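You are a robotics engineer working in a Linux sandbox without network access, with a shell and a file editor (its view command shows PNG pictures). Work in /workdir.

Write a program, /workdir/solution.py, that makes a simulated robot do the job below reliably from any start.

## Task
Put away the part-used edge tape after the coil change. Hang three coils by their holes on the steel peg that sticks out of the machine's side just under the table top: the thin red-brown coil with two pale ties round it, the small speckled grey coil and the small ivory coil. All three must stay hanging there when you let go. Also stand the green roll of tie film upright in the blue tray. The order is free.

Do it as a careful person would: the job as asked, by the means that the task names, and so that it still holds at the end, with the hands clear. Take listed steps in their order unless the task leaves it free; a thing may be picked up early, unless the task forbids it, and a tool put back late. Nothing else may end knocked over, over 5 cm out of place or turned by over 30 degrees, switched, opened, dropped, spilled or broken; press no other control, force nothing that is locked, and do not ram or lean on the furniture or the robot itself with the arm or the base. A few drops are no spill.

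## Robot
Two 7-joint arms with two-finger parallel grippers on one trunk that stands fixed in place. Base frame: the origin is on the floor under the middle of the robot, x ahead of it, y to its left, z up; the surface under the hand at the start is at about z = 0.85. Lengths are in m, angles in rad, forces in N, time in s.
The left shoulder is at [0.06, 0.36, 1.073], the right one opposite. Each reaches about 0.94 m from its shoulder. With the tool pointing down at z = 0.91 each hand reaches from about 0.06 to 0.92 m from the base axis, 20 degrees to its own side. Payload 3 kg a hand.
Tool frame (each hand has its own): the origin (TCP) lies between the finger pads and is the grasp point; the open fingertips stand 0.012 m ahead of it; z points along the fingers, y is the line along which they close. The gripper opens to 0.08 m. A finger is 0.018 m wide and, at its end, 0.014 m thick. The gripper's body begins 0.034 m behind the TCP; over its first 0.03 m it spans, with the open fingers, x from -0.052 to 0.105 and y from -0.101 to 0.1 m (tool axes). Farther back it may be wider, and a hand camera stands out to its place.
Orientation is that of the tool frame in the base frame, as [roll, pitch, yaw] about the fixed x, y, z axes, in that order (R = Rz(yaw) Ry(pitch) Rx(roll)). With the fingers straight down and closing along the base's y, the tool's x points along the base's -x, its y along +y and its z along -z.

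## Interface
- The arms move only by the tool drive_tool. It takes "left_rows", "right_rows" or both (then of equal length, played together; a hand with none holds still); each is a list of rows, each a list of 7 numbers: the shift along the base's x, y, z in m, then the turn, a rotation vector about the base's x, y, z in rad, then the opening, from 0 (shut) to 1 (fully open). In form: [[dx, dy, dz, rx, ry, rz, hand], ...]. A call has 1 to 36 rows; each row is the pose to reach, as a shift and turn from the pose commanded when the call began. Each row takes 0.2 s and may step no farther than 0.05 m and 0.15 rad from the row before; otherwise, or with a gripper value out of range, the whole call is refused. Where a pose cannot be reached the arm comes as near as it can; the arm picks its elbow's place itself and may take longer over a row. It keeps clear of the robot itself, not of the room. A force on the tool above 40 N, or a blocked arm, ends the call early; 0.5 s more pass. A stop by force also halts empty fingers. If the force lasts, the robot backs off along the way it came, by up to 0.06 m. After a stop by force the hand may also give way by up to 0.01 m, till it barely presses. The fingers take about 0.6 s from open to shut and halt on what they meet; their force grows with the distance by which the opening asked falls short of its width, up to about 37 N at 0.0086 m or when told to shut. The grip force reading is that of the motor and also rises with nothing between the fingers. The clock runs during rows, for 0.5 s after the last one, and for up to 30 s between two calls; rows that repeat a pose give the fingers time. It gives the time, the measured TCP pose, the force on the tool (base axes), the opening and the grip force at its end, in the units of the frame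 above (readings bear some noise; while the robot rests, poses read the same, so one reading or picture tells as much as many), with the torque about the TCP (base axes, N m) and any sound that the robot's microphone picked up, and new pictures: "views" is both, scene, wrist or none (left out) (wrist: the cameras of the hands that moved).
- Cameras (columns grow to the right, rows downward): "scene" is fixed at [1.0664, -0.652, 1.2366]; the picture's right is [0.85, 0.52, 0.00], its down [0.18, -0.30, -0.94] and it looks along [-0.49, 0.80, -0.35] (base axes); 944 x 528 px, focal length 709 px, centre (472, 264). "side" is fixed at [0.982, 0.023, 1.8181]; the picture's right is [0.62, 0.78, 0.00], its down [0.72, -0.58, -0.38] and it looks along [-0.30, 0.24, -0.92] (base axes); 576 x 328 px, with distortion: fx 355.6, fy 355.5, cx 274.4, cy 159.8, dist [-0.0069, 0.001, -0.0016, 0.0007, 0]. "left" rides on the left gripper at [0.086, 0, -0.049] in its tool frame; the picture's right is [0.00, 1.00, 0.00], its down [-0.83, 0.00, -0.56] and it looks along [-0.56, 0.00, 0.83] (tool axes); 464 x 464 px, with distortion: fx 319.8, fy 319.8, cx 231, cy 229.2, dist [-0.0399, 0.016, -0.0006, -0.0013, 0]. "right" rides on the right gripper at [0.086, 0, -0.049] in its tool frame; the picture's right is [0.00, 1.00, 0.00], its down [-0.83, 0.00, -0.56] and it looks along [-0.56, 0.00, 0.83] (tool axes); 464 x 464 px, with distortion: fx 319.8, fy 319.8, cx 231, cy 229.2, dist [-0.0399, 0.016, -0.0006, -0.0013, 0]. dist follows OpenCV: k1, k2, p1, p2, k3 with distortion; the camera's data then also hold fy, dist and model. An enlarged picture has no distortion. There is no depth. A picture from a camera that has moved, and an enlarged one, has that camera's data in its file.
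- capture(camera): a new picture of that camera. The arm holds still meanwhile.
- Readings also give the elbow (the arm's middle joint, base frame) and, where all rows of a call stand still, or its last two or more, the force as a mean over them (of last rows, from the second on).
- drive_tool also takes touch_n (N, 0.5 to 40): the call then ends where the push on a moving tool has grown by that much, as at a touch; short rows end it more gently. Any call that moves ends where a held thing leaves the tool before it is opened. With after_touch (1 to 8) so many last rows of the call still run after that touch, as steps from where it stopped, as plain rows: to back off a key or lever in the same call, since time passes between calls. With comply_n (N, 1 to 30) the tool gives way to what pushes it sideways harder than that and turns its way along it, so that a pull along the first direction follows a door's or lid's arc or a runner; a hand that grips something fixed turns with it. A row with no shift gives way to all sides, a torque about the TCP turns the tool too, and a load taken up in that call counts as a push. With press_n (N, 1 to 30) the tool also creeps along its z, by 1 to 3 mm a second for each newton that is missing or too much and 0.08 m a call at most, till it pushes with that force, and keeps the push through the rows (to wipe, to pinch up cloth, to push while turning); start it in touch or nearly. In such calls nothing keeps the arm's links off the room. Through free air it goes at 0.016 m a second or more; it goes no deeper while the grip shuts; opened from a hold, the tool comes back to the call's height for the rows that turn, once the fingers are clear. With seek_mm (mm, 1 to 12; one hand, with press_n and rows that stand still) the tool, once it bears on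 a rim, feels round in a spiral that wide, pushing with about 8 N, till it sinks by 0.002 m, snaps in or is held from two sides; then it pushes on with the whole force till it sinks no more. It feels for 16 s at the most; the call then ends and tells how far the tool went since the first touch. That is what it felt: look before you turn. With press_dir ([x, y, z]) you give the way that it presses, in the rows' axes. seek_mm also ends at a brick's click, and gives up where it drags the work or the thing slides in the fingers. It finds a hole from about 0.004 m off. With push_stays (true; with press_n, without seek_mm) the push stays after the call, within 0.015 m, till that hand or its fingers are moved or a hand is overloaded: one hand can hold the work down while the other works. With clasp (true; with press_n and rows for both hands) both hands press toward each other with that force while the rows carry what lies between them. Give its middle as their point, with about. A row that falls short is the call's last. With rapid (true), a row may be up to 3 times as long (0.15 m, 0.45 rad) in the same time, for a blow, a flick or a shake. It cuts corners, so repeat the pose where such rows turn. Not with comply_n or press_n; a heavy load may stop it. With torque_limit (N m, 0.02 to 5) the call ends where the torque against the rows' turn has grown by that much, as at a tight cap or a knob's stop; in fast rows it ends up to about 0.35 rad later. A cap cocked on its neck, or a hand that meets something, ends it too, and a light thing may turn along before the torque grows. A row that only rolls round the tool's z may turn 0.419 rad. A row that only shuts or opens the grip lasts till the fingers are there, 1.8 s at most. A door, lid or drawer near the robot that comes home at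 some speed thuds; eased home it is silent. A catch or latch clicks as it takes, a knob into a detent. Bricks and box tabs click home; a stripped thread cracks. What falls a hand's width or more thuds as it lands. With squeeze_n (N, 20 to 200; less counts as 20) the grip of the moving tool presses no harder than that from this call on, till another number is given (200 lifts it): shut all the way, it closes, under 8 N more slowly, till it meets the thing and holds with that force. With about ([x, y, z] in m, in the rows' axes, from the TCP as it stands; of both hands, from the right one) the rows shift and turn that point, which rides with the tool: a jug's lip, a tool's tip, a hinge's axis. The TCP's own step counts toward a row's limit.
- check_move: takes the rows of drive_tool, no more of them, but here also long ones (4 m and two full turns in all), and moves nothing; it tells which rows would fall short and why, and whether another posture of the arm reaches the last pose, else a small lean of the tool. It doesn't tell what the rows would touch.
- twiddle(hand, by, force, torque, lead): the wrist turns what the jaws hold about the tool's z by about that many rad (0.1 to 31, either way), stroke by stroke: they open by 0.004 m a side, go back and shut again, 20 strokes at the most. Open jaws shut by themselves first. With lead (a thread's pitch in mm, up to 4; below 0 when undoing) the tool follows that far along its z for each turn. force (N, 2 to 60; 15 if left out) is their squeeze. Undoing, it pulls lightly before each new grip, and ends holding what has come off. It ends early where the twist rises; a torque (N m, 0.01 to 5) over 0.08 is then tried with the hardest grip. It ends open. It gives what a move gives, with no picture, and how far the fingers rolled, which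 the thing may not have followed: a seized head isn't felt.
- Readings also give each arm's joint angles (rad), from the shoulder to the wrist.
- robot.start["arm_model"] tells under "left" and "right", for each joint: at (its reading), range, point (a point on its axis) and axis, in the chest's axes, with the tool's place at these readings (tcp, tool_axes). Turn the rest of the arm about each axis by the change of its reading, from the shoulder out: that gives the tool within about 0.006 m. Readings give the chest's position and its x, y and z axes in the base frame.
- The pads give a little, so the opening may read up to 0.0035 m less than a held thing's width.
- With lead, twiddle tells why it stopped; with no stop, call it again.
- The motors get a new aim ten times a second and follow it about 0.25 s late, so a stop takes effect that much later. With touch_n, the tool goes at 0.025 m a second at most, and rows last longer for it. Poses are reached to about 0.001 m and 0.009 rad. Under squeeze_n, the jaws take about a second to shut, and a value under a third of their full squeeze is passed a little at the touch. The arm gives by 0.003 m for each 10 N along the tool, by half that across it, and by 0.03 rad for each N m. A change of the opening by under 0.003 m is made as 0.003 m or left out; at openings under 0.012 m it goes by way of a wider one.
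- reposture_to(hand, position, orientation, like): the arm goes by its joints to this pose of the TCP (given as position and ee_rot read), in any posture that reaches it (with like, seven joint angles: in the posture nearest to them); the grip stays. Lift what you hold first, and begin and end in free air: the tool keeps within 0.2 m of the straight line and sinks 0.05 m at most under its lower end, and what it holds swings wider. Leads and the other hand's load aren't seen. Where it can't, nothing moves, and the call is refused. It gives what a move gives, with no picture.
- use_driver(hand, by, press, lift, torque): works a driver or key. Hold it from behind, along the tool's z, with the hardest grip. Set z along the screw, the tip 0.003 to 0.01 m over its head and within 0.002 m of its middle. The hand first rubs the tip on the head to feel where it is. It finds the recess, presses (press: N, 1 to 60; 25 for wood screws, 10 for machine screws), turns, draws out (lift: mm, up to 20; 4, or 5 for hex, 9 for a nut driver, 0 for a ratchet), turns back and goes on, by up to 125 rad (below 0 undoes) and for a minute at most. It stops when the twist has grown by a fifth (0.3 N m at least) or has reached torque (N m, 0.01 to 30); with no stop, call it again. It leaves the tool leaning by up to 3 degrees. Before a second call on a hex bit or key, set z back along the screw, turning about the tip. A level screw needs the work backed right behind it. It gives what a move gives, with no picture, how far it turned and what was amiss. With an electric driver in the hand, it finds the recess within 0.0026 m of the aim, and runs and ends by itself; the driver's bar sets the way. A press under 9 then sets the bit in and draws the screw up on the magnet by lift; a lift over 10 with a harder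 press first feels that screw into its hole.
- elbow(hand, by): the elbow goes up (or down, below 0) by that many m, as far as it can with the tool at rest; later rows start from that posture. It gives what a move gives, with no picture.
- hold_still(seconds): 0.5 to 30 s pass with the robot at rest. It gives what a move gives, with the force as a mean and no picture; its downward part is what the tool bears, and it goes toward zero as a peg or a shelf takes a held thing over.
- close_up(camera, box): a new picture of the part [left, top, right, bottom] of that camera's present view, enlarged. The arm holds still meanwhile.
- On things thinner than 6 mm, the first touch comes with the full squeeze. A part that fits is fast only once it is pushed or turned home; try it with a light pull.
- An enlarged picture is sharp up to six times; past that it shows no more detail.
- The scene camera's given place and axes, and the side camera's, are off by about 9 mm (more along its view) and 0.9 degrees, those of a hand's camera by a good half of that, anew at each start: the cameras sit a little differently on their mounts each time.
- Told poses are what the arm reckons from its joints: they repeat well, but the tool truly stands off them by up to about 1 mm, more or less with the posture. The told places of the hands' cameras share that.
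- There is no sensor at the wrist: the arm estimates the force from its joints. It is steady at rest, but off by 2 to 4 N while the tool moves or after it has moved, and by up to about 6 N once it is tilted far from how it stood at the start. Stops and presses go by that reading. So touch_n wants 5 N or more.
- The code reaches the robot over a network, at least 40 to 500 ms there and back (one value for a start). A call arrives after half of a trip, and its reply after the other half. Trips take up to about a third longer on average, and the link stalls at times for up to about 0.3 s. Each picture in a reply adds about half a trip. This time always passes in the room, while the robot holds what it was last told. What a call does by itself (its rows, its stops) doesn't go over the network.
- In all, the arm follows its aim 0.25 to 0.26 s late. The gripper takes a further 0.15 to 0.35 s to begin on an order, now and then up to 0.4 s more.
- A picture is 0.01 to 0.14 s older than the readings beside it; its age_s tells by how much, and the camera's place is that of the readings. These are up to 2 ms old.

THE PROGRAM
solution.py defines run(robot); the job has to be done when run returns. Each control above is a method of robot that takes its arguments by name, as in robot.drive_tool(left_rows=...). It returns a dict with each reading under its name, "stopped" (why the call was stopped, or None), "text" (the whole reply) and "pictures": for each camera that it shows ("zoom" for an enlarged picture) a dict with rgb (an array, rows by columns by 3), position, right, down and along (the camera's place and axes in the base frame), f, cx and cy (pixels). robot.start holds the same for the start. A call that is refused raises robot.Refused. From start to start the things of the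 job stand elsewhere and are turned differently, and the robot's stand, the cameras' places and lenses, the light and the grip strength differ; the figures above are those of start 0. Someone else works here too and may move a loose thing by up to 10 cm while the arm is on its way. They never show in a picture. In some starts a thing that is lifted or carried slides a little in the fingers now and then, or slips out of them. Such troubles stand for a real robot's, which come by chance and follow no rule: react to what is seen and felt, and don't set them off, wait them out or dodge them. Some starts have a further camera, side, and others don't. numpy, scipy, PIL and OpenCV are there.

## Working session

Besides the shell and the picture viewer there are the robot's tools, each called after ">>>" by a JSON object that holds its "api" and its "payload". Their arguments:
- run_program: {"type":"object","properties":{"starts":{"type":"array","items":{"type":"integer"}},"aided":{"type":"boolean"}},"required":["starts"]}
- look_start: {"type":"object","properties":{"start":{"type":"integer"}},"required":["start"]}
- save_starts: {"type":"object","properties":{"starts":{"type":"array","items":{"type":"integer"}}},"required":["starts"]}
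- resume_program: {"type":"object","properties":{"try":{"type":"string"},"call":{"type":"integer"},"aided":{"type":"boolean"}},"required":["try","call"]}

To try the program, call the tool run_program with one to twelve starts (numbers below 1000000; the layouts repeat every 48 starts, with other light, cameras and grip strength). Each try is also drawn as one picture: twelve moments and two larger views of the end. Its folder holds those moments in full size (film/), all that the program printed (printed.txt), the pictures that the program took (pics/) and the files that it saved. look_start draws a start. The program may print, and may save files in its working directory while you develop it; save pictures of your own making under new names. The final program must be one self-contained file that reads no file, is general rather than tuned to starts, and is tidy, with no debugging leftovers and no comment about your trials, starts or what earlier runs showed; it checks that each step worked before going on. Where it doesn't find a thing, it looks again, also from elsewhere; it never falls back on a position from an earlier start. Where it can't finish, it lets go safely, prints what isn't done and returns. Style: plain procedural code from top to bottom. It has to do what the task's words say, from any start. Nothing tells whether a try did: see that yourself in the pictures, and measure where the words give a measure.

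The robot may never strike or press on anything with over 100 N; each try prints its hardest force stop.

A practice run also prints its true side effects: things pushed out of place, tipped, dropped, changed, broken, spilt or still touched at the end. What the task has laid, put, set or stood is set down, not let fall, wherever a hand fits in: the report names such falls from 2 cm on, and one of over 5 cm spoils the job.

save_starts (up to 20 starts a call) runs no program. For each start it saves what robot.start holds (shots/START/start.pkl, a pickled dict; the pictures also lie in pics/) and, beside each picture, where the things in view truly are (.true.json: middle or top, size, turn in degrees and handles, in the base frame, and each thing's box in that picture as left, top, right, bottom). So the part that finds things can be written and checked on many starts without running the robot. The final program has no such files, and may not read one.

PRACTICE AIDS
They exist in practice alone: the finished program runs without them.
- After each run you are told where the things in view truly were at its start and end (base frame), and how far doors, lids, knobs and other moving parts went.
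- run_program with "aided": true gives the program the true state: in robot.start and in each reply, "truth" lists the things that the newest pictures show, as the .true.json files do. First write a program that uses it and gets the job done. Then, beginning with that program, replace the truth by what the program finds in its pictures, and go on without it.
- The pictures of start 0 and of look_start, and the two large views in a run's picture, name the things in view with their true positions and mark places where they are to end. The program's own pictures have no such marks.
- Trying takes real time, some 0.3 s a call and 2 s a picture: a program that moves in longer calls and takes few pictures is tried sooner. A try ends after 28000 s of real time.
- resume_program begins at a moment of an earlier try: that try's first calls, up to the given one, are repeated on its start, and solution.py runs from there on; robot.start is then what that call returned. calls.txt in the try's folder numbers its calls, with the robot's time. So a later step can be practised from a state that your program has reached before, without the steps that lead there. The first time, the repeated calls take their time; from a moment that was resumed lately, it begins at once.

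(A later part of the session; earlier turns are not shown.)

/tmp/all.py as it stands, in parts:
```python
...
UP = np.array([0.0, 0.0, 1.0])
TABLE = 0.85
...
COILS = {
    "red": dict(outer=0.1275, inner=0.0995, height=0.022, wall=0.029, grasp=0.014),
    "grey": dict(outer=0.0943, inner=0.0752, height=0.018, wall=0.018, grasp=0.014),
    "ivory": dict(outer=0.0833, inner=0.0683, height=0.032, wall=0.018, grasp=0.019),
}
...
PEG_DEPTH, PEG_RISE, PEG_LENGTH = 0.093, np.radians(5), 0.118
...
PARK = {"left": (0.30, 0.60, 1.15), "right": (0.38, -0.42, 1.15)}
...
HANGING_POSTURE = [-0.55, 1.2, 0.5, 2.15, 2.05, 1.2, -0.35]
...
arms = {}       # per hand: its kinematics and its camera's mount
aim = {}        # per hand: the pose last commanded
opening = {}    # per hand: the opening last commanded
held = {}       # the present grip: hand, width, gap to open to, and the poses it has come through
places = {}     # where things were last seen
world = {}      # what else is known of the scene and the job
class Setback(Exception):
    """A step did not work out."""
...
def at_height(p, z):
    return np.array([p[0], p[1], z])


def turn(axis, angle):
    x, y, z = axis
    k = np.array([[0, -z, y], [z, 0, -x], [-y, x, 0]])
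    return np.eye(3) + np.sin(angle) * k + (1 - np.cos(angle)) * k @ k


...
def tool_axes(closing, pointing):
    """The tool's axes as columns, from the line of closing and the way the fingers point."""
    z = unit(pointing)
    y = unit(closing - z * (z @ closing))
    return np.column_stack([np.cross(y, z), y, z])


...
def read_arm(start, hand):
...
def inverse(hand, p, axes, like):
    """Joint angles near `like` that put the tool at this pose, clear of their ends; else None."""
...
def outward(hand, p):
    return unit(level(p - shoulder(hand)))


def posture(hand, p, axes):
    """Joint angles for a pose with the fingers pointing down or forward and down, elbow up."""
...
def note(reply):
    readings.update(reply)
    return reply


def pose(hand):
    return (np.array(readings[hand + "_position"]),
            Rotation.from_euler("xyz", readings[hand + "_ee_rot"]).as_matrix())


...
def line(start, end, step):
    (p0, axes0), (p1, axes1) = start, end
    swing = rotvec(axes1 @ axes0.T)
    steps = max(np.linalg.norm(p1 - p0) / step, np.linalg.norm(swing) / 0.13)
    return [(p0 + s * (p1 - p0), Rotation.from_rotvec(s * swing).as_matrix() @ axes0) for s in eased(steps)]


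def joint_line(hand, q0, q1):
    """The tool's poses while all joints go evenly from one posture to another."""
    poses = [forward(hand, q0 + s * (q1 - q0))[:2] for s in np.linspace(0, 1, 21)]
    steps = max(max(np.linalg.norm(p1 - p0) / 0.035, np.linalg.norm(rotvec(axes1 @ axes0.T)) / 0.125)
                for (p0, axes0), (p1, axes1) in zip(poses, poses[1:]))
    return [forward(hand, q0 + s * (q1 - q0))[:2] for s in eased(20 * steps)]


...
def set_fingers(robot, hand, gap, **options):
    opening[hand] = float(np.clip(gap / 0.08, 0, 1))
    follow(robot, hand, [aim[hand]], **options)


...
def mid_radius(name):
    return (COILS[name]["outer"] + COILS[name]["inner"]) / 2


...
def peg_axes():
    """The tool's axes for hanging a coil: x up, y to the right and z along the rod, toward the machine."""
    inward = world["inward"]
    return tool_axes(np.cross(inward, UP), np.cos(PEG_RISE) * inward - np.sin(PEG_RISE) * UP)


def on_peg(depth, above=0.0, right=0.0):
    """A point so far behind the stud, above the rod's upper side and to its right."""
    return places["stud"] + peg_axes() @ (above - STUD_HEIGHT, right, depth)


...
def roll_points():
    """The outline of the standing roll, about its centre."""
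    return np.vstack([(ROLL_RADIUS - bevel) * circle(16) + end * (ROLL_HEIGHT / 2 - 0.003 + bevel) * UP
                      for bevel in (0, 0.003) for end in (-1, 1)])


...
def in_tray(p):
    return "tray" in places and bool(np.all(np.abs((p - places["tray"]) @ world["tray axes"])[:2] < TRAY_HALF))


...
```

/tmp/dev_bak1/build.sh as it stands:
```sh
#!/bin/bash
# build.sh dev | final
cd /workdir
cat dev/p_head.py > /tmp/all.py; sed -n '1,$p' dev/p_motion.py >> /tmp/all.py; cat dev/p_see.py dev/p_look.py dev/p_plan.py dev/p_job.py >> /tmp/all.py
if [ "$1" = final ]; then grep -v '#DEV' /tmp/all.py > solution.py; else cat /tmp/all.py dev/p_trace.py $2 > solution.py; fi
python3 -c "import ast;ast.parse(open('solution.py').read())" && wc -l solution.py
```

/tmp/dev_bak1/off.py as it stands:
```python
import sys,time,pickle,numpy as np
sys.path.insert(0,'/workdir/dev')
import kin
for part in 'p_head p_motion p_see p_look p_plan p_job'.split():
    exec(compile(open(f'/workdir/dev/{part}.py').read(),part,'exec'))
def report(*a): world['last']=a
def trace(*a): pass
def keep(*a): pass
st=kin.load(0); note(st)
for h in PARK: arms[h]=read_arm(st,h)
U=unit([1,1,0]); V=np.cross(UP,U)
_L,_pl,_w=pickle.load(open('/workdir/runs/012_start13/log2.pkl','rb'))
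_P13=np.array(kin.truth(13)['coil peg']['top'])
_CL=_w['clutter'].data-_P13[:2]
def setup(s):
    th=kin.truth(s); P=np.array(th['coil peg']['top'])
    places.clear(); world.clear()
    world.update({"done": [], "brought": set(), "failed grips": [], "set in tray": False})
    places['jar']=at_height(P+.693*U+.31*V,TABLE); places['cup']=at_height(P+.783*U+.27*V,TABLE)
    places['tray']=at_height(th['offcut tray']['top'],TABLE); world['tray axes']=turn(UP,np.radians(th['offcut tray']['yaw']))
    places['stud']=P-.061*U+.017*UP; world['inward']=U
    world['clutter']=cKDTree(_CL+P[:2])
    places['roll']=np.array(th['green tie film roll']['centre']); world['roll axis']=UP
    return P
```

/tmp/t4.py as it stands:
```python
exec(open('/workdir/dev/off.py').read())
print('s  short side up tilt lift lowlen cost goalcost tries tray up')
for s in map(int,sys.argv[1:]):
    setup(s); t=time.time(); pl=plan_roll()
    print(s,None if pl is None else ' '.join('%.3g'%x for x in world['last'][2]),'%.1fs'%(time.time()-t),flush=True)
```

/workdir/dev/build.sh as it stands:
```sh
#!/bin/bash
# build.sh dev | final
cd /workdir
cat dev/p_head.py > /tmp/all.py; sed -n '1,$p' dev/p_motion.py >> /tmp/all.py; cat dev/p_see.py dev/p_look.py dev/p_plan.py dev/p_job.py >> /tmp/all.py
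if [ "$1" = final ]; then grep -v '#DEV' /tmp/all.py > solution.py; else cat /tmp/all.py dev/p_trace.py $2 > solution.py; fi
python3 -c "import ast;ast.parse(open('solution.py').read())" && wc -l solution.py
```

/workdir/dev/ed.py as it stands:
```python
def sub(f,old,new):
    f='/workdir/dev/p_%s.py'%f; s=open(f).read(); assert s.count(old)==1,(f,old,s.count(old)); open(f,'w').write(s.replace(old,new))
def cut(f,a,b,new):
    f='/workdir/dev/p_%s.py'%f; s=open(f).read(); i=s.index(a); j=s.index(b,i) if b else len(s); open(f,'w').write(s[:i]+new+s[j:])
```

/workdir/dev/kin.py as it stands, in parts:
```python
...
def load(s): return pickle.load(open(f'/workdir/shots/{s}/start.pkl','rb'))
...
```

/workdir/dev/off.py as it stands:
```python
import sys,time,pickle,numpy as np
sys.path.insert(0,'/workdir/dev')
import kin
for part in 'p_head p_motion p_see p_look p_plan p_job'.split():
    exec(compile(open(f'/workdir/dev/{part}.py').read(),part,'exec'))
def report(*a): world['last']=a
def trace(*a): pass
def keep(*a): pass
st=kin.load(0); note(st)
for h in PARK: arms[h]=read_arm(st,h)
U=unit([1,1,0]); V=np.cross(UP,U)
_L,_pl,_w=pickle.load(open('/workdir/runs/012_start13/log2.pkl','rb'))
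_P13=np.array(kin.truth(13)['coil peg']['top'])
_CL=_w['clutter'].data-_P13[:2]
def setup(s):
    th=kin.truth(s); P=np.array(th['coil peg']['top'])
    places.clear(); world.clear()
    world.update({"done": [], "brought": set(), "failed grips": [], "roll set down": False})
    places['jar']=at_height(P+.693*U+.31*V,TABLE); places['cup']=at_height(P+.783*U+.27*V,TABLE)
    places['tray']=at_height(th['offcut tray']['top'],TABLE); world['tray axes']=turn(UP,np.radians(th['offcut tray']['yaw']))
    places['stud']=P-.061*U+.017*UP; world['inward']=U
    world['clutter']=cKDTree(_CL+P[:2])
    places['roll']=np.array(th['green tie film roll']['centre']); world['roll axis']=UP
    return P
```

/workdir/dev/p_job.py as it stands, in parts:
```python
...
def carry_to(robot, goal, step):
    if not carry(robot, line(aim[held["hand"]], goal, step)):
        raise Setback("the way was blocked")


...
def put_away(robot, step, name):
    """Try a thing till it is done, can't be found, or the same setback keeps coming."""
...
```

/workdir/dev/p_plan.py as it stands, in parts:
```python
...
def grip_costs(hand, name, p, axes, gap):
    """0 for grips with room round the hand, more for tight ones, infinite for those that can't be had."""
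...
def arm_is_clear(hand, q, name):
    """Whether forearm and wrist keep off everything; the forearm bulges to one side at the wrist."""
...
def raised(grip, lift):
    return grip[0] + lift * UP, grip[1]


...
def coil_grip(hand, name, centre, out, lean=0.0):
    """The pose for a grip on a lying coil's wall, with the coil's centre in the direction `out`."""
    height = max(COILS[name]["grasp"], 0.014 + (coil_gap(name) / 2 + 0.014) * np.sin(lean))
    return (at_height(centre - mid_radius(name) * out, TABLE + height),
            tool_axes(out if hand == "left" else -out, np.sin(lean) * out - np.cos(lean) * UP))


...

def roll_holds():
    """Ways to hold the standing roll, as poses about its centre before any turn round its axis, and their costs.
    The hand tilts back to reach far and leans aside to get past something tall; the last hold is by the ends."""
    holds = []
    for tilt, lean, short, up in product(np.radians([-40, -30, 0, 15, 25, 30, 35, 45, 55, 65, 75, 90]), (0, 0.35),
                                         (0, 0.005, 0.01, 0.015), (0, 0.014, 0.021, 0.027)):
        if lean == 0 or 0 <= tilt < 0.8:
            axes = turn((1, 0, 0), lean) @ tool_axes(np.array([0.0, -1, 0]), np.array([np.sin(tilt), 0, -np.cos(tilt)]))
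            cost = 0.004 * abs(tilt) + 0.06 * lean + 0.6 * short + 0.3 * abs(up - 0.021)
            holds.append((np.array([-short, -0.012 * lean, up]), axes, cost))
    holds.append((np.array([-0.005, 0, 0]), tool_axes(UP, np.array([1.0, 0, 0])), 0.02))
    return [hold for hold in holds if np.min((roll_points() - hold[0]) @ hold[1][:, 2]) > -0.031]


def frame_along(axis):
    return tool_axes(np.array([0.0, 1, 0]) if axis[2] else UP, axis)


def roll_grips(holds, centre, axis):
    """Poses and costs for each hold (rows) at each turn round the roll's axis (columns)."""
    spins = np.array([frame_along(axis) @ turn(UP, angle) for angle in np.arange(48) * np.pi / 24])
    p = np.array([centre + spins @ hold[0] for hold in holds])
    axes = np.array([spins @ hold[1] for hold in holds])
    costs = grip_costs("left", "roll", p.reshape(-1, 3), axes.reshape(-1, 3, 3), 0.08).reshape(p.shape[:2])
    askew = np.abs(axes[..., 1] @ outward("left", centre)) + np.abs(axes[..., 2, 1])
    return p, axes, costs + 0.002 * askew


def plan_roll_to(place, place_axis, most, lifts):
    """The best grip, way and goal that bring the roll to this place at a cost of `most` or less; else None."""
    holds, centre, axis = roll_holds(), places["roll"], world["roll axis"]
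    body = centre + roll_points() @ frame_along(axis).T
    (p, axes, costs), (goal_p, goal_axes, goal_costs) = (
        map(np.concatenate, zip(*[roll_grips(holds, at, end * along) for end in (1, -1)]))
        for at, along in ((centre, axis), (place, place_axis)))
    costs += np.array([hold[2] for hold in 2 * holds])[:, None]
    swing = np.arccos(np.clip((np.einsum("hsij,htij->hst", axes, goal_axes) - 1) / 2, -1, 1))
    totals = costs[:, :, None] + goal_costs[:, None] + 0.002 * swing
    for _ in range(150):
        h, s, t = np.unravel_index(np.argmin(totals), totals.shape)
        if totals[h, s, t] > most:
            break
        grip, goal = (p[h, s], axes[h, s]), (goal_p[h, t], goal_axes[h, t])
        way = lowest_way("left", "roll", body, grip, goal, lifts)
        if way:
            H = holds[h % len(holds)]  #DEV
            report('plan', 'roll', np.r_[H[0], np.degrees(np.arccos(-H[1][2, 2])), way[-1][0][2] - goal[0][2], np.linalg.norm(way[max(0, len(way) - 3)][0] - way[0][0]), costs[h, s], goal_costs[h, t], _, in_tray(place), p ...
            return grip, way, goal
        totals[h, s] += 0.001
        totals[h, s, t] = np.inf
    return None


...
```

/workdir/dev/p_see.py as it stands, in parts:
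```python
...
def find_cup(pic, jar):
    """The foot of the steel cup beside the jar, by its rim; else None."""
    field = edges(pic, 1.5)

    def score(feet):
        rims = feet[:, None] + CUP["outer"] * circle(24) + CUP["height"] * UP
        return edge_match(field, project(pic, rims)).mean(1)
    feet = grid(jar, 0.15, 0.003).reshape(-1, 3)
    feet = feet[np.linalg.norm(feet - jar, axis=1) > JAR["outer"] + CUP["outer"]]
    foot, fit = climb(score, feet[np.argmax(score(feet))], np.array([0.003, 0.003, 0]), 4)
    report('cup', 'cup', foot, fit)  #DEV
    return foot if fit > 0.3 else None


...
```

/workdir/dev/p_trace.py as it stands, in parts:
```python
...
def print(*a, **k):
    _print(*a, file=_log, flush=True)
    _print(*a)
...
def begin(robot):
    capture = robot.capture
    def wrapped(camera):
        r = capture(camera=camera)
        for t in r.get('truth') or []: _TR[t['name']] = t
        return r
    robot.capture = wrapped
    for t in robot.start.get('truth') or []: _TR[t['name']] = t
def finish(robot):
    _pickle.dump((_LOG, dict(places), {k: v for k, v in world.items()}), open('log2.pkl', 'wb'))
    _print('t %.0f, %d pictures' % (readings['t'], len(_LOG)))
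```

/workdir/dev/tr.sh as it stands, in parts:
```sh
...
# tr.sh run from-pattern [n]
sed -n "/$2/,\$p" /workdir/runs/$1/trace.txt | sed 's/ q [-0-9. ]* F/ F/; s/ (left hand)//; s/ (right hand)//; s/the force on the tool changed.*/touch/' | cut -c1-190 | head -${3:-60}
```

```bash
cd /workdir; grep -n -i -E "left the tool|leaves|slip" runs/*/trace.txt | grep -v setback | sed 's/ q [-0-9. ]* F/ F/' | cut -c1-200
```

```text
runs/009_start10/trace.txt:70:  l t141 p 0.600 0.262 0.930 e 119.1/0.165 F -1 0 1 T -0.24 -0.27 0.10 w 0.0000 stopped in row 8 (left hand): the held thing left the tool; the commanded pose is now the 
runs/009_start10/trace.txt:83:stopped in row 8 (left hand): the held thing left the tool; the commanded pose is now the measured one
runs/009_start11/trace.txt:116:  l t240 p 0.904 0.420 0.977 e 0.4/0.005 F -1 -1 -1 T 0.14 -0.25 0.01 w 0.0461 stopped in row 6 (left hand): the held thing left the tool; the commanded pose is now the 
runs/009_start11/trace.txt:129:stopped in row 6 (left hand): the held thing left the tool; the commanded pose is now the measured one
runs/009_start12/trace.txt:116:  l t292 p 0.909 0.497 0.977 e 0.6/0.002 F 2 1 -3 T 0.00 0.04 -0.03 w 0.0477 stopped in row 6 (left hand): the held thing left the tool; the commanded pose is now the me
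runs/009_start12/trace.txt:129:stopped in row 6 (left hand): the held thing left the tool; the commanded pose is now the measured one
runs/009_start3/trace.txt:15:  r t33 p 0.471 -0.076 0.974 e 211.6/0.051 F -1 1 -1 T 0.12 -0.36 -0.04 w 0.0000 stopped in row 8 (right hand): the held thing left the tool; the commanded pose is now the
runs/009_start3/trace.txt:28:stopped in row 8 (right hand): the held thing left the tool; the commanded pose is now the measured one
runs/009_start3/trace.txt:39:  r t49 p 0.414 -0.024 0.950 e 0.5/0.005 F 0 0 -1 T -0.04 -0.19 0.00 w 0.0000 stopped in row 7 (right hand): the held thing left the tool; the commanded pose is now the me
runs/009_start3/trace.txt:52:stopped in row 7 (right hand): the held thing left the tool; the commanded pose is now the measured one
runs/009_start4/trace.txt:73:  l t150 p 0.781 0.233 0.929 e 0.3/0.004 F -1 1 -2 T -0.19 -0.03 -0.07 w 0.0000 stopped in row 5 (left hand): the held thing left the tool; the commanded pose is now the m
runs/009_start4/trace.txt:86:stopped in row 5 (left hand): the held thing left the tool; the commanded pose is now the measured one
runs/009_start4/trace.txt:99:  l t174 p 0.779 0.234 0.929 e 0.4/0.003 F -0 -0 -1 T -0.05 -0.08 0.09 w 0.0000 stopped in row 5 (left hand): the held thing left the tool; the commanded pose is now the m
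runs/009_start4/trace.txt:112:stopped in row 5 (left hand): the held thing left the tool; the commanded pose is now the measured one
runs/010_start3/trace.txt:70:  l t138 p 0.575 0.193 0.929 e 104.2/0.108 F -1 1 0 T -0.14 -0.13 0.00 w 0.0000 g28 stopped in row 10 (left hand): the held thing left the tool; the commanded pose is now 
runs/010_start3/trace.txt:83:stopped in row 10 (left hand): the held thing left the tool; the commanded pose is now the measured one
runs/010_start3/trace.txt:95:  r t159 p 0.625 0.142 0.945 e 4.6/0.003 F 0 0 0 T 0.13 -0.22 0.01 w 0.0000 g28 stopped in row 7 (right hand): the held thing left the tool; the commanded pose is now the 
runs/010_start3/trace.txt:108:stopped in row 7 (right hand): the held thing left the tool; the commanded pose is now the measured one
runs/012_start13/trace.txt:142:  r t282 carry_across>carry_to p 0.502 -0.012 0.914 e 0.2/0.003 F -0 -1 -0 w 0.0000 g26 stopped in row 4 (right hand): the held thing left the tool; the commanded pose i
runs/012_start19/trace.txt:177:  l t328 carry_across>carry_to p 0.932 0.321 1.007 e 0.6/0.002 F 0 -1 -0 w 0.0000 g15 stopped in row 8 (left hand): the held thing left the tool; the commanded pose is n
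runs/012_start3/trace.txt:96:  r t138 carry_across>carry_to p 0.454 0.108 0.909 e 0.4/0.003 F 0 0 0 w 0.0000 g28 stopped in row 4 (right hand): the held thing left the tool; the commanded pose is now 
runs/013_start13/trace.txt:54:  r t75 carry_across>carry_to p 0.667 -0.138 0.909 e 0.2/0.002 F -1 -1 -2 w 0.0000 g24 stopped in row 4 (right hand): the held thing left the tool; the commanded pose is 
runs/013_start13/trace.txt:100:  r t179 carry_across>carry_to p 0.501 -0.030 0.910 e 226.1/0.025 F 0 0 0 w 0.0000 g27 stopped in row 7 (right hand): the held thing left the tool; the commanded pose is
runs/013_start19/trace.txt:57:  r t62 hang_coil>carry_to p 0.501 -0.347 0.956 e 119.9/0.003 F 1 -1 -0 w 0.0000 g17 stopped in row 6 (right hand): the held thing left the tool; the commanded pose is no
```

```bash
cd /workdir; cat > /tmp/t5.py <<'E'
exec(open('/workdir/dev/off.py').read())
def upright_path(name,grasp,p,axes,q0,back=0):
    ring=COILS[name]
    to_centre=np.array([0,-mid_radius(name),grasp-ring['height']/2])
    centre=p+axes@to_centre
    def held_at(axes): return centre+(ring['outer']+.02)*np.linalg.norm(axes[:2,2])*UP-axes@to_centre,axes
    q=inverse('right',*held_at(peg_axes()),HANGING_POSTURE)
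    if q is None: return None,None
    return [held_at(a) for _,a in joint_line('right',q0,q)],q
seen=set()
print(arms['right']['low'],arms['right']['high'])
for s in range(36):
    P=setup(s)
    if tuple(P) in seen: continue
    seen.add(tuple(P))
    for name in ('red','ivory'):
        edge=at_height(on_peg(PEG_LENGTH,right=0.05),TABLE)+0.09*U
        g=raised(coil_grip('right',name,edge,U),.045)
        q0=posture('right',*g); grasp=COILS[name]['grasp']
        path,q1=upright_path(name,grasp,*g,q0)
        if path is None: print(s,P[:2],name,'unreachable'); continue
        n=len(path); ring=COILS[name]
        low=(on_peg(-.03-grasp,.034-ring['inner'],mid_radius(name)),peg_axes()); top=(at_height(low[0],path[-1][0][2]),peg_axes())
        path+=line(path[-1],top,.04); n2=len(path); path+=line(top,low,.04)
        q=q0; Q=[q]; clear=[]
        for at in path:
            q=inverse('right',*at,q)
            if q is None: break
            Q.append(q)
            if len(Q)<=n+1: clear.append(arm_is_clear('right',q,name))
        Q=np.array(Q)
        print(s,P[:2],name,n,len(Q)-1,len(path),'jump %.2f'%np.abs(np.diff(Q,axis=0)).max(),all(clear),Q[min(n,len(Q)-1)].round(1),Q[min(n2,len(Q)-1)].round(1),Q[-1].round(1))
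E
python3 /tmp/t5.py; grep -h "hang_coil>thread" runs/013_start14/trace.txt runs/013_start19/trace.txt | cut -c1-130
```

```text
[-2.862 -1.728 -2.862  0.105 -2.862 -0.576 -3.648] [2.862 1.728 2.862 3.037 2.862 3.124 2.077]
0 [ 0.578 -0.059] red 58 82 82 jump 0.14 True [0.1 0.5 0.2 1.7 2.3 0.6 0.5] [-0.1 -0.1  0.2  2.6  2.3  1.   0.5] [-0.1  1.   0.1  2.2  2.3  1.4 -0.1]
0 [ 0.578 -0.059] ivory 57 78 78 jump 0.14 True [0.  0.6 0.4 1.7 2.4 0.6 0.3] [-0.2 -0.1  0.3  2.7  2.4  1.1  0.4] [-0.2  0.9  0.2  2.3  2.3  1.4 -0.1]
1 [ 0.578 -0.271] red 57 81 81 jump 0.11 True [-0.1  0.4  0.1  1.9  2.   1.   0.7] [-0.3 -0.  -0.1  2.5  1.8  1.3  0.7] [-0.4  1.  -0.1  2.1  1.9  1.5  0.1]
1 [ 0.578 -0.271] ivory 57 78 78 jump 0.12 True [-0.1  0.4  0.1  2.   2.1  1.   0.6] [-0.4 -0.  -0.1  2.6  1.8  1.3  0.5] [-0.4  0.9 -0.1  2.2  1.9  1.5  0.1]
2 [0.507 0.012] red 57 81 81 jump 0.14 True [0.3 0.4 0.2 1.8 2.6 0.6 0.4] [ 0.2 -0.3  0.2  2.7  2.5  0.9  0.4] [ 0.1  0.9  0.1  2.4  2.5  1.6 -0.1]
2 [0.507 0.012] ivory 55 76 76 jump 0.15 True [0.2 0.5 0.3 1.9 2.7 0.7 0.2] [ 0.1 -0.2  0.3  2.8  2.7  1.   0.3] [ 0.1  0.8  0.2  2.5  2.6  1.6 -0.2]
3 [ 0.578 -0.129] red 58 82 82 jump 0.12 True [0.1 0.5 0.2 1.8 2.2 0.8 0.6] [-0.1 -0.1  0.   2.6  2.1  1.1  0.6] [-0.2  0.9 -0.   2.2  2.2  1.5 -0. ]
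3 [ 0.578 -0.129] ivory 57 78 78 jump 0.13 True [0.  0.5 0.2 1.8 2.3 0.8 0.5] [-0.2 -0.1  0.1  2.7  2.2  1.1  0.5] [-0.2  0.8  0.1  2.3  2.2  1.5 -0.1]
5 [0.578 0.012] red 58 82 82 jump 0.15 True [0.1 0.6 0.4 1.5 2.4 0.5 0.4] [-0.1 -0.1  0.4  2.5  2.5  0.9  0.4] [-0.1  1.   0.2  2.2  2.4  1.4 -0.1]
5 [0.578 0.012] ivory 57 78 78 jump 0.15 True [0.  0.7 0.5 1.6 2.5 0.5 0.2] [-0.3 -0.   0.6  2.6  2.6  1.   0.3] [-0.2  0.9  0.4  2.3  2.4  1.3 -0.2]
6 [0.542 0.047] red 57 81 81 jump 0.15 True [0.2 0.6 0.4 1.6 2.6 0.5 0.3] [ 0.  -0.1  0.4  2.6  2.6  0.9  0.4] [ 0.   1.   0.2  2.3  2.5  1.4 -0.2]
6 [0.542 0.047] ivory 56 77 77 jump 0.15 True [0.1 0.7 0.5 1.6 2.7 0.5 0.1] [-0.1 -0.1  0.6  2.7  2.7  1.   0.3] [-0.1  0.9  0.4  2.4  2.5  1.4 -0.3]
7 [0.613 0.047] red 59 83 83 jump 0.17 True [0.1 0.8 0.5 1.2 2.3 0.3 0.4] [-0.3  0.   0.6  2.4  2.5  0.8  0.4] [-0.2  1.1  0.4  2.   2.4  1.2 -0.2]
7 [0.613 0.047] ivory 58 79 79 jump 0.17 True [0.  0.9 0.7 1.3 2.4 0.3 0.1] [-0.6  0.1  1.   2.4  2.6  0.9  0.2] [-0.3  1.   0.5  2.1  2.4  1.1 -0.3]
10 [ 0.542 -0.023] red 57 81 81 jump 0.14 True [0.2 0.5 0.2 1.8 2.5 0.6 0.4] [ 0.  -0.2  0.2  2.7  2.4  1.   0.5] [ 0.   0.9  0.1  2.3  2.4  1.5 -0.1]
10 [ 0.542 -0.023] ivory 56 77 77 jump 0.14 True [0.1 0.5 0.4 1.8 2.6 0.7 0.3] [-0.1 -0.2  0.3  2.7  2.5  1.   0.4] [-0.1  0.8  0.2  2.4  2.4  1.5 -0.2]
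11 [ 0.578 -0.2  ] red 58 82 82 jump 0.12 True [-0.   0.4  0.1  1.8  2.1  0.9  0.7] [-0.2 -0.1 -0.1  2.6  1.9  1.2  0.6] [-0.3  1.  -0.1  2.2  2.   1.5  0. ]
11 [ 0.578 -0.2  ] ivory 57 78 78 jump 0.13 True [-0.   0.4  0.2  1.9  2.2  0.9  0.5] [-0.3 -0.1  0.   2.7  2.   1.2  0.5] [-0.3  0.8 -0.   2.3  2.1  1.5 -0. ]
19 [ 0.507 -0.271] red 57 81 81 jump 0.13 True [-0.   0.2 -0.   2.1  2.1  1.   0.7] [-0.3 -0.2 -0.3  2.7  1.7  1.3  0.6] [-0.4  1.  -0.2  2.2  1.9  1.7  0. ]
19 [ 0.507 -0.271] ivory 56 77 77 jump 0.14 True [-0.   0.3 -0.   2.2  2.2  1.1  0.5] [-0.3 -0.2 -0.3  2.8  1.7  1.3  0.5] [-0.3  0.8 -0.2  2.4  1.9  1.7 -0. ]
28 [0.436 0.012] red 55 79 79 jump 0.17 True [0.4 0.2 0.1 2.1 2.7 0.7 0.3] [ 0.4 -0.5  0.   2.9  2.6  0.8  0.3] [ 0.3  0.9 -0.   2.5  2.6  1.8 -0.1]
28 [0.436 0.012] ivory unreachable
29 [0.578 0.083] red 58 82 82 jump 0.17 True [0.1 0.8 0.5 1.3 2.5 0.3 0.2] [-0.2 -0.   0.6  2.4  2.6  0.8  0.3] [-0.1  1.   0.4  2.1  2.5  1.3 -0.2]
29 [0.578 0.083] ivory 57 78 78 jump 0.17 True [ 0.   0.9  0.7  1.3  2.6  0.4 -0.1] [-0.5  0.1  1.   2.5  2.8  0.9  0.2] [-0.2  1.   0.6  2.2  2.5  1.2 -0.4]
30 [ 0.507 -0.059] red 57 81 81 jump 0.14 True [0.2 0.3 0.1 2.  2.5 0.7 0.5] [ 0.1 -0.3 -0.   2.8  2.3  1.   0.5] [ 0.   0.9 -0.1  2.4  2.4  1.6 -0.1]
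30 [ 0.507 -0.059] ivory 56 77 77 jump 0.16 True [0.2 0.4 0.2 2.  2.6 0.8 0.3] [ 0.1 -0.3  0.1  2.9  2.4  1.1  0.4] [ 0.   0.8  0.   2.5  2.4  1.6 -0.2]
  r t80 hang_coil>thread p 0.496 -0.328 0.780 e 0.6/0.006 q -0.25 0.58 -0.07 2.35 1.41 1.28 -0.75 F 0 -2 -0 w 0.0175 g23  
  r t84 hang_coil>thread p 0.540 -0.358 0.726 e 0.4/0.003 q -0.45 0.86 0.05 2.30 1.94 1.46 -0.03 F -1 -3 -0 w 0.0175 g23  
  r t103 hang_coil>thread p 0.538 -0.359 0.700 e 0.2/0.007 q -0.47 0.95 0.06 2.24 1.93 1.46 -0.06 F -0 -2 1 w 0.0516 g0  
  r t153 hang_coil>thread p 0.505 -0.346 0.772 e 0.6/0.014 q -0.04 0.62 -0.27 2.29 1.39 1.32 -0.76 F -2 -4 -4 w 0.0302 g23  
  r t158 hang_coil>thread p 0.559 -0.379 0.716 e 0.5/0.005 q -0.32 0.90 -0.08 2.22 1.99 1.54 0.04 F -0 -3 -4 w 0.0322 g24  
  r t176 hang_coil>thread p 0.557 -0.381 0.694 e 1.1/0.007 q -0.32 0.97 -0.09 2.17 1.98 1.55 0.02 F 1 -4 2 w 0.0626 g0  
  r t258 hang_coil>thread p 0.481 -0.330 0.777 e 0.6/0.008 q -0.08 0.58 -0.23 2.38 1.44 1.33 -0.76 F -1 -4 -1 w 0.0187 g23  
  r t262 hang_coil>thread p 0.530 -0.355 0.733 e 0.5/0.004 q -0.31 0.83 -0.07 2.35 2.00 1.54 -0.02 F -0 -4 1 w 0.0187 g23  
  r t278 hang_coil>thread p 0.529 -0.357 0.703 e 0.9/0.009 q -0.34 0.92 -0.05 2.29 1.99 1.54 -0.05 F 1 -2 1 w 0.0518 g0  
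  r t186 hang_coil>thread p 0.439 -0.426 0.783 e 0.5/0.009 q -0.10 0.58 -0.44 2.38 1.25 1.42 -0.76 F 0 -1 -5 w 0.0314 g21  
  r t191 hang_coil>thread p 0.491 -0.449 0.718 e 0.3/0.004 q -0.38 0.91 -0.25 2.27 1.80 1.68 0.01 F 0 0 -4 w 0.0310 g20  
  r t216 hang_coil>thread p 0.488 -0.452 0.680 e 0.5/0.006 q -0.41 1.03 -0.23 2.19 1.81 1.69 -0.02 F 2 1 2 w 0.0634 g0  
  r t262 hang_coil>thread p 0.418 -0.406 0.792 e 0.2/0.007 q -0.25 0.50 -0.30 2.47 1.23 1.36 -0.81 F 2 -1 0 w 0.0168 g21  
  r t267 hang_coil>thread p 0.461 -0.426 0.734 e 0.3/0.002 q -0.48 0.83 -0.16 2.40 1.74 1.61 -0.06 F 1 -1 -0 w 0.0168 g21  
  r t283 hang_coil>thread p 0.459 -0.428 0.699 e 0.9/0.002 q -0.50 0.94 -0.15 2.32 1.75 1.62 -0.09 F 3 3 2 w 0.0518 g0  
```

```bash
cd /workdir; sed -n '/PIC 2[4-9] locate_roll/,$p' runs/013_start13/trace.txt | sed 's/ q [-0-9. ]* F/ F/' | cut -c1-150; for r in 013_start14 013_start1 013_start13; do grep -n -B3 -m1 "locate_roll" runs/$r/trace.txt | cut -c1-100; done; tail -32 runs/013_start14/calls.txt | cut -c1-120
```

```text
PIC 27 locate_roll left
SEE tray tray 0.733 0.387 0.850 0.12 err 0 -1 -4
SEE roll roll 0.964 0.435 0.886 0.07 err 3 -0 0
SEE core core 11.056 0.00 
SEE jar jar 0.849 0.509 0.850 0.06 
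SEE cup cup 0.941 0.543 0.850 0.53 
SEE plan roll 0.000 -0.004 0.027 39.692 0.060 0.000 0.032 0.001 13.000 0.000 1.000 0.03 
  l t406 approach>travel p 0.875 0.412 1.061 e 0.8/0.002 F -1 -1 0 w 0.0797 g0  
  l t408 stand_roll>approach p 0.936 0.417 0.972 e 0.2/0.004 F -1 0 1 w 0.0797 g0  
PIC 28 approach left
SEE roll roll 0.960 0.437 0.886 0.07 err -1 2 0
SEE core core 11.077 0.00 
  l t414 take>feel p 0.959 0.433 0.913 e 0.6/0.003 F -1 -2 0 w 0.0797 g0  
  l t416 take>set_fingers p 0.961 0.432 0.916 e 3.0/0.006 F -1 -3 4 w 0.0658 g20  
  l t418 carry_across>carry_to p 0.960 0.433 0.928 e 0.6/0.003 F 0 -0 -1 w 0.0602 g20  
  l t420 carry_across>carry_to p 0.964 0.431 0.973 e 0.8/0.003 F 1 -0 -2 w 0.0602 g20  
  l t425 carry_across>carry_to p 0.635 0.108 0.973 e 0.4/0.004 F 1 1 -1 w 0.0593 g20  
  l t429 set_down>carry_by_feel p 0.635 0.107 0.925 e 18.5/0.005 F -1 -0 1 w 0.0593 g20 stopped in row 12 (left hand): the force on the tool changed b
  l t431 set_down>carry_by_feel p 0.635 0.108 0.925 e 18.5/0.004 F -0 -0 2 w 0.0593 g20 stopped in row 3 (left hand): the force on the tool changed by
  l t432 let_go>set_fingers p 0.635 0.108 0.925 e 0.1/0.002 F -0 -1 2 w 0.0799 g0  
  l t434 set_down>let_go p 0.606 0.094 0.984 e 0.6/0.002 F 2 -1 -0 w 0.0799 g0  
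  l t436 let_go>rise p 0.606 0.094 1.060 e 0.4/0.001 F -0 0 -0 w 0.0799 g0  
  l t439 look>travel p 0.641 0.257 1.241 e 0.6/0.006 F -1 0 1 w 0.0799 g0  
PIC 29 locate_roll left
SEE tray tray 0.734 0.385 0.850 0.20 err 1 -3 -4
SEE roll roll 0.640 0.119 0.886 0.09 err -1 -2 0
SEE core core 11.045 0.00 
SEE jar jar 0.849 0.508 0.850 0.20 
SEE cup cup 0.730 0.381 0.850 0.24 
SEE plan roll 0.000 -0.000 0.021 0.000 0.060 0.000 0.002 0.001 0.000 1.000 1.000 0.00 
  l t448 approach>travel p 0.640 0.120 1.060 e 0.5/0.002 F 1 2 -0 w 0.0799 g0  
  l t450 stand_roll>approach p 0.640 0.119 0.978 e 0.8/0.002 F -0 -0 -0 w 0.0799 g0  
PIC 30 approach left
SEE roll roll 0.642 0.120 0.886 0.06 err 1 -1 0
SEE core core 11.170 0.00 
  l t456 take>feel p 0.642 0.120 0.907 e 0.3/0.002 F 0 1 -0 w 0.0799 g0  
  l t458 take>set_fingers p 0.642 0.119 0.907 e 0.2/0.004 F 1 1 -0 w 0.0583 g21  
  l t460 carry_across>carry_to p 0.642 0.119 0.922 e 0.6/0.005 F 0 0 -2 w 0.0583 g20  
  l t462 carry_across>carry_to p 0.640 0.119 0.967 e 0.2/0.005 F 1 1 -2 w 0.0583 g21  
  l t465 carry_across>carry_to p 0.734 0.386 0.971 e 1.0/0.002 F 1 0 -4 w 0.0583 g20  
  l t470 set_down>carry_by_feel p 0.734 0.386 0.912 e 6.5/0.003 F 2 2 -2 w 0.0576 g18 stopped in row 14 (left hand): the force on the tool changed by 
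  l t471 let_go>set_fingers p 0.734 0.386 0.913 e 0.4/0.002 F 2 2 0 w 0.0799 g0  
  l t473 set_down>let_go p 0.733 0.386 0.982 e 1.0/0.000 F 1 1 -1 w 0.0799 g0  
  l t475 let_go>rise p 0.734 0.386 1.060 e 0.4/0.002 F -0 1 -3 w 0.0799 g0  
  l t481 look>travel p 0.690 0.384 1.242 e 0.5/0.005 F -1 -1 -1 w 0.0799 g0  
PIC 31 locate_roll left
SEE tray tray 0.734 0.387 0.850 0.13 err 1 -1 -4
SEE roll roll 0.733 0.388 0.891 0.19 err -1 2 0
SEE core core 11.005 0.00 
SEE jar jar 0.850 0.509 0.850 0.07 
SEE cup cup 0.943 0.544 0.850 0.50 
  l t487 park>travel p 0.300 0.600 1.150 e 0.6/0.003 F 3 3 0 w 0.0799 g0  
156-  r t299 park>travel p 0.380 -0.420 1.150 e 0.4/0.004 q -0.18 -0.75 -0.01 2.54 0.00 1.35 -0.18 F
157-  l t303 look>travel p 0.843 0.289 1.241 e 0.8/0.004 q 0.07 0.43 0.03 1.26 -0.02 0.85 -3.13 F -2
158-  l t304 look>set_fingers p 0.843 0.289 1.241 e 0.6/0.002 q 0.07 0.43 0.03 1.26 -0.02 0.85 -3.13
159:PIC 21 locate_roll left
164-  r t319 park>travel p 0.380 -0.420 1.150 e 0.4/0.005 q -0.18 -0.75 -0.01 2.54 -0.00 1.35 -0.18 
165-  l t323 look>travel p 0.785 0.338 1.246 e 0.8/0.005 q 0.00 0.20 0.03 1.58 -0.01 0.77 -3.14 F -1
166-  l t324 look>set_fingers p 0.784 0.338 1.246 e 0.4/0.005 q 0.00 0.20 0.03 1.58 -0.01 0.77 -3.14
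167:PIC 23 locate_roll left
196-  r t396 park>travel p 0.380 -0.420 1.150 e 0.5/0.004 q -0.18 -0.75 -0.01 2.54 -0.00 1.35 -0.18 
197-  l t400 look>travel p 0.801 0.419 1.242 e 0.9/0.002 q -0.12 0.26 0.04 1.51 -0.02 0.78 -3.13 F 0
198-  l t402 look>set_fingers p 0.801 0.419 1.241 e 0.3/0.002 q -0.12 0.26 0.04 1.51 -0.02 0.78 -3.1
199:PIC 27 locate_roll left
103 267.8 s drive_tool
104 270.6 s drive_tool
105 271.5 s drive_tool
106 272.7 s drive_tool
107 274.3 s drive_tool
108 275.7 s drive_tool
109 278.2 s drive_tool
110 280.0 s drive_tool
111 280.3 s capture
112 288.6 s drive_tool
113 293.3 s drive_tool
114 294.7 s drive_tool
115 298.6 s reposture_to
116 302.9 s reposture_to
117 304.3 s drive_tool
118 304.6 s capture
119 307.4 s reposture_to
120 309.0 s drive_tool
121 309.3 s capture
122 313.6 s drive_tool
123 315.5 s drive_tool
124 316.6 s drive_tool
125 318.4 s drive_tool
126 319.8 s drive_tool
127 321.7 s drive_tool
128 325.8 s drive_tool
129 327.2 s drive_tool
130 329.2 s drive_tool
131 330.8 s drive_tool
132 333.3 s reposture_to
133 333.6 s capture
134 338.2 s reposture_to
```

```bash
cd /workdir; python3 - <<'E'
exec(open('/workdir/dev/ed.py').read())
cut('plan','def roll_holds','def frame_along','''def roll_holds(closed):
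    """Ways to hold the standing roll, as poses about its centre before any turn round its axis, and their costs.
    The hand tilts back to reach far. It may lean aside to get past something tall, but the roll then comes to
    sit square in the closed fingers. The last hold is by the ends."""
    holds = []
    for tilt, lean, short, up in product(np.radians([-40, -30, 0, 15, 25, 30, 35, 45, 55, 65, 75, 90]), (0, 0.35),
                                         (0, 0.005, 0.01, 0.015), (0, 0.014, 0.021, 0.027)):
        p, axes = np.array([-short, 0, up]), turn((0, 1, 0), -tilt) @ np.diag([1.0, -1, -1])
        cost = 0.004 * abs(tilt) + 0.06 * lean + 0.6 * short + 0.3 * abs(up - 0.021)
        leaning = (p - (0, 0.012 * lean, 0), turn((1, 0, 0), lean) @ axes)
        if np.min((roll_points() - leaning[0]) @ leaning[1][:, 2]) > -0.031 and (lean == 0 or 0 <= tilt < 0.8):
            holds.append((p, axes, cost) if closed else (*leaning, cost))
    return holds + [(np.array([-0.005, 0, 0]), tool_axes(UP, np.array([1.0, 0, 0])), 0.02)]


''')
cut('plan','def roll_grips','    for _ in range(150):','''def roll_grips(centre, axis, closed):
    """Poses and costs for each hold from either end (rows) at each turn round the roll's axis (columns)."""
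    rows = []
    for end, (p, axes, cost) in product((1, -1), roll_holds(closed)):
        spins = frame_along(end * axis) @ Rotation.from_rotvec(np.outer(np.arange(48) * np.pi / 24, UP)).as_matrix()
        rows.append((centre + spins @ p, spins @ axes, [cost / 2]))
    p, axes, costs = map(np.array, zip(*rows))
    costs = costs + grip_costs("left", "roll", p.reshape(-1, 3), axes.reshape(-1, 3, 3), 0.08).reshape(p.shape[:2])
    askew = np.abs(axes[..., 1] @ outward("left", centre)) + np.abs(axes[..., 2, 1])
    return p, axes, costs + 0.002 * askew


def plan_roll_to(place, place_axis, most, lifts):
    """The best grip, way and goal that bring the roll to this place at a cost of `most` or less; else None."""
    centre, axis = places["roll"], world["roll axis"]
    body = centre + roll_points() @ frame_along(axis).T
    p, axes, costs = roll_grips(centre, axis, closed=False)
    goal_p, goal_axes, goal_costs = roll_grips(place, place_axis, closed=True)
    swing = np.arccos(np.clip((np.einsum("hsij,htij->hst", axes, goal_axes) - 1) / 2, -1, 1))
    totals = costs[:, :, None] + goal_costs[:, None] + 0.002 * swing
''')
sub('plan','H = holds[h % len(holds)]  #DEV','H = (2 * roll_holds(False))[h]  #DEV')
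sub('see','return foot if fit > 0.3 else None','return foot if fit > 0.38 else None')
E
python3 /tmp/t4.py 1 13 3 19 35 0 32
cat > dev/extra_drop.py <<'E'

# development wrapper: only the roll, from the state of an earlier try, with drops of my own making
def run(robot):
    _, pl, w = _pickle.load(open('/workdir/runs/%s/log2.pkl' % RUN, 'rb'))
    L = _
    st = _pickle.load(open('/workdir/shots/%s/start.pkl' % RUN.split('start')[1], 'rb'))
    note(st)
    for hand in PARK:
        arms[hand] = read_arm(st, hand)
        arms[hand]['camera_shift'] = [e['shift'] for e in L if e['hand'] == hand][-1]
    note(robot.start)
    for hand in PARK:
        aim[hand], opening[hand] = pose(hand), 1.0
    world.update({"done": list(COILS), "brought": set(), "failed grips": [], "setbacks": [], "roll axis": UP, "roll set down": False, "inward": w['inward']})
    places['stud'] = pl['stud']
    begin(robot)
    global carry_across, set_down
    real, real_set, drops = carry_across, set_down, list(DROPS)
    def dropping(robot, way):
        if not drops or not (world['roll axis'][2] > 0 and in_tray(way[-1][0])):
            return real(robot, way)
        share, tilt = drops.pop(0)
        p0, a0 = way[-2]; p1, a1 = way[-1]
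        path = line(way[-2], way[-1], 0.005)
        at = min(path, key=lambda x: abs(np.linalg.norm(x[0] - p0) - share * np.linalg.norm(p1 - p0)))
        real(robot, way[:-1] + [at])
        if tilt: carry_to(robot, (at[0], turn(at[1][:, 1], tilt) @ at[1]), 0.03)
        print('DROP', share, tilt)
        set_fingers(robot, 'left', 0.08)
        held['width'] = 1
        raise Setback('dropped on purpose %d' % len(drops))
    carry_across = dropping
    for _ in range(len(DROPS) + 1):
        put_away(robot, stand_roll, 'roll')
        if not drops or 'roll' not in world['done']: break
        world['done'].remove('roll'); world['roll set down'] = False
    print('done', world['done'])
    finish(robot)
E
cat > dev/drop.sh <<'E'
#!/bin/bash
# drop.sh RUN "DROPS"
(echo "RUN='$1'; DROPS=$2"; cat /workdir/dev/extra_drop.py) > /tmp/extra.py; /workdir/dev/build.sh dev /tmp/extra.py
E
chmod +x dev/drop.sh; dev/drop.sh 013_start14 "[(1,0.7)]"
```

```text
s  short side up tilt lift lowlen cost goalcost tries tray up
1 -0.005 0 0.027 65 0.015 0 0.00781 0.00667 3 0 1 2.4s
13 0 -0.0042 0.021 39.7 0.06 0 0.0222 0.0118 29 0 1 2.2s
3 -0.015 0 0.021 45 0.06 0.0729 0.00835 0.0111 0 1 1 1.2s
19 0 0 0.021 25 0.06 0.0658 0.00612 0.000893 4 1 1 1.3s
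35 0 0 0.027 15 0.06 0 0.011 0.00185 13 1 1 1.4s
0 0 0 0.021 30 0.06 0.0217 0.00127 0.00112 0 1 1 1.1s
32 0 0 0.027 55 0.06 0.0213 0.00385 0.0151 0 1 1 1.1s
1377 solution.py
```

>>> {"api": "resume_program", "payload": {"try": "013_start14", "call": 115, "aided": true}}

```text
start 14: the program ran to its end; ended at 482 s after 74 calls; force stops 0; side effects: none; picture: runs/014_start14/film.png
truly, at the start (base frame, m): red-brown tape coil middle [0.536, 0.122, 0.861], turned -45.0 degrees; coil peg top [0.578, -0.2, 0.757], turned -45.0 degrees; small grey tape coil middle [0.762, -0.124, 0.859], turned 139.0 degrees; small ivory tape coil middle [0.856, 0.149, 0.866], turned -135.0 degrees; green tie film roll middle [0.966, 0.239, 0.886], turned 127.0 degrees; offcut tray top [0.788, 0.316, 0.854], turned -137.0 degrees; tape offcut middle [0.773, 0.319, 0.854], turned -137.0 degrees; tape offcut middle [0.764, 0.346, 0.854], turned -137.0 degrees; blue offcut tray middle [0.788, 0.316, 0.872], turned -137.0 degrees; tape offcut middle [0.797, 0.305, 0.854], turned -137.0 degrees; tape offcut middle [0.806, 0.279, 0.854], turned -137.0 degrees
truly, at the end (base frame, m): red-brown tape coil middle [0.583, -0.195, 0.658], turned 111.0 degrees; coil peg top [0.578, -0.2, 0.757], turned -45.0 degrees; small grey tape coil middle [0.603, -0.175, 0.679], turned -52.0 degrees; small ivory tape coil middle [0.56, -0.219, 0.692], turned -55.0 degrees; green tie film roll middle [0.792, 0.317, 0.891], turned -78.0 degrees; offcut tray top [0.789, 0.316, 0.854], turned -137.0 degrees; lid middle [0.848, 0.509, 0.974], turned 135.0 degrees; blue offcut tray middle [0.789, 0.316, 0.872], turned -137.0 degrees; tape offcut middle [0.766, 0.312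, 0.854], turned -138.0 degrees; tape offcut middle [0.765, 0.345, 0.854], turned -137.0 degrees; tape offcut middle [0.802, 0.3, 0.854], turned -136.0 degrees; tape offcut middle [0.829, 0.292, 0.854], turned -136.0 degrees; glue pellet jar middle [0.848, 0.509, 0.914], turned 135.0 degrees
DROP 1 0.7
setback in stand_roll roll: dropped on purpose 0
setback in stand_roll roll: it isn't where and as it was thought to be
done ['red', 'grey', 'ivory', 'roll']
t 481, 13 pictures
```

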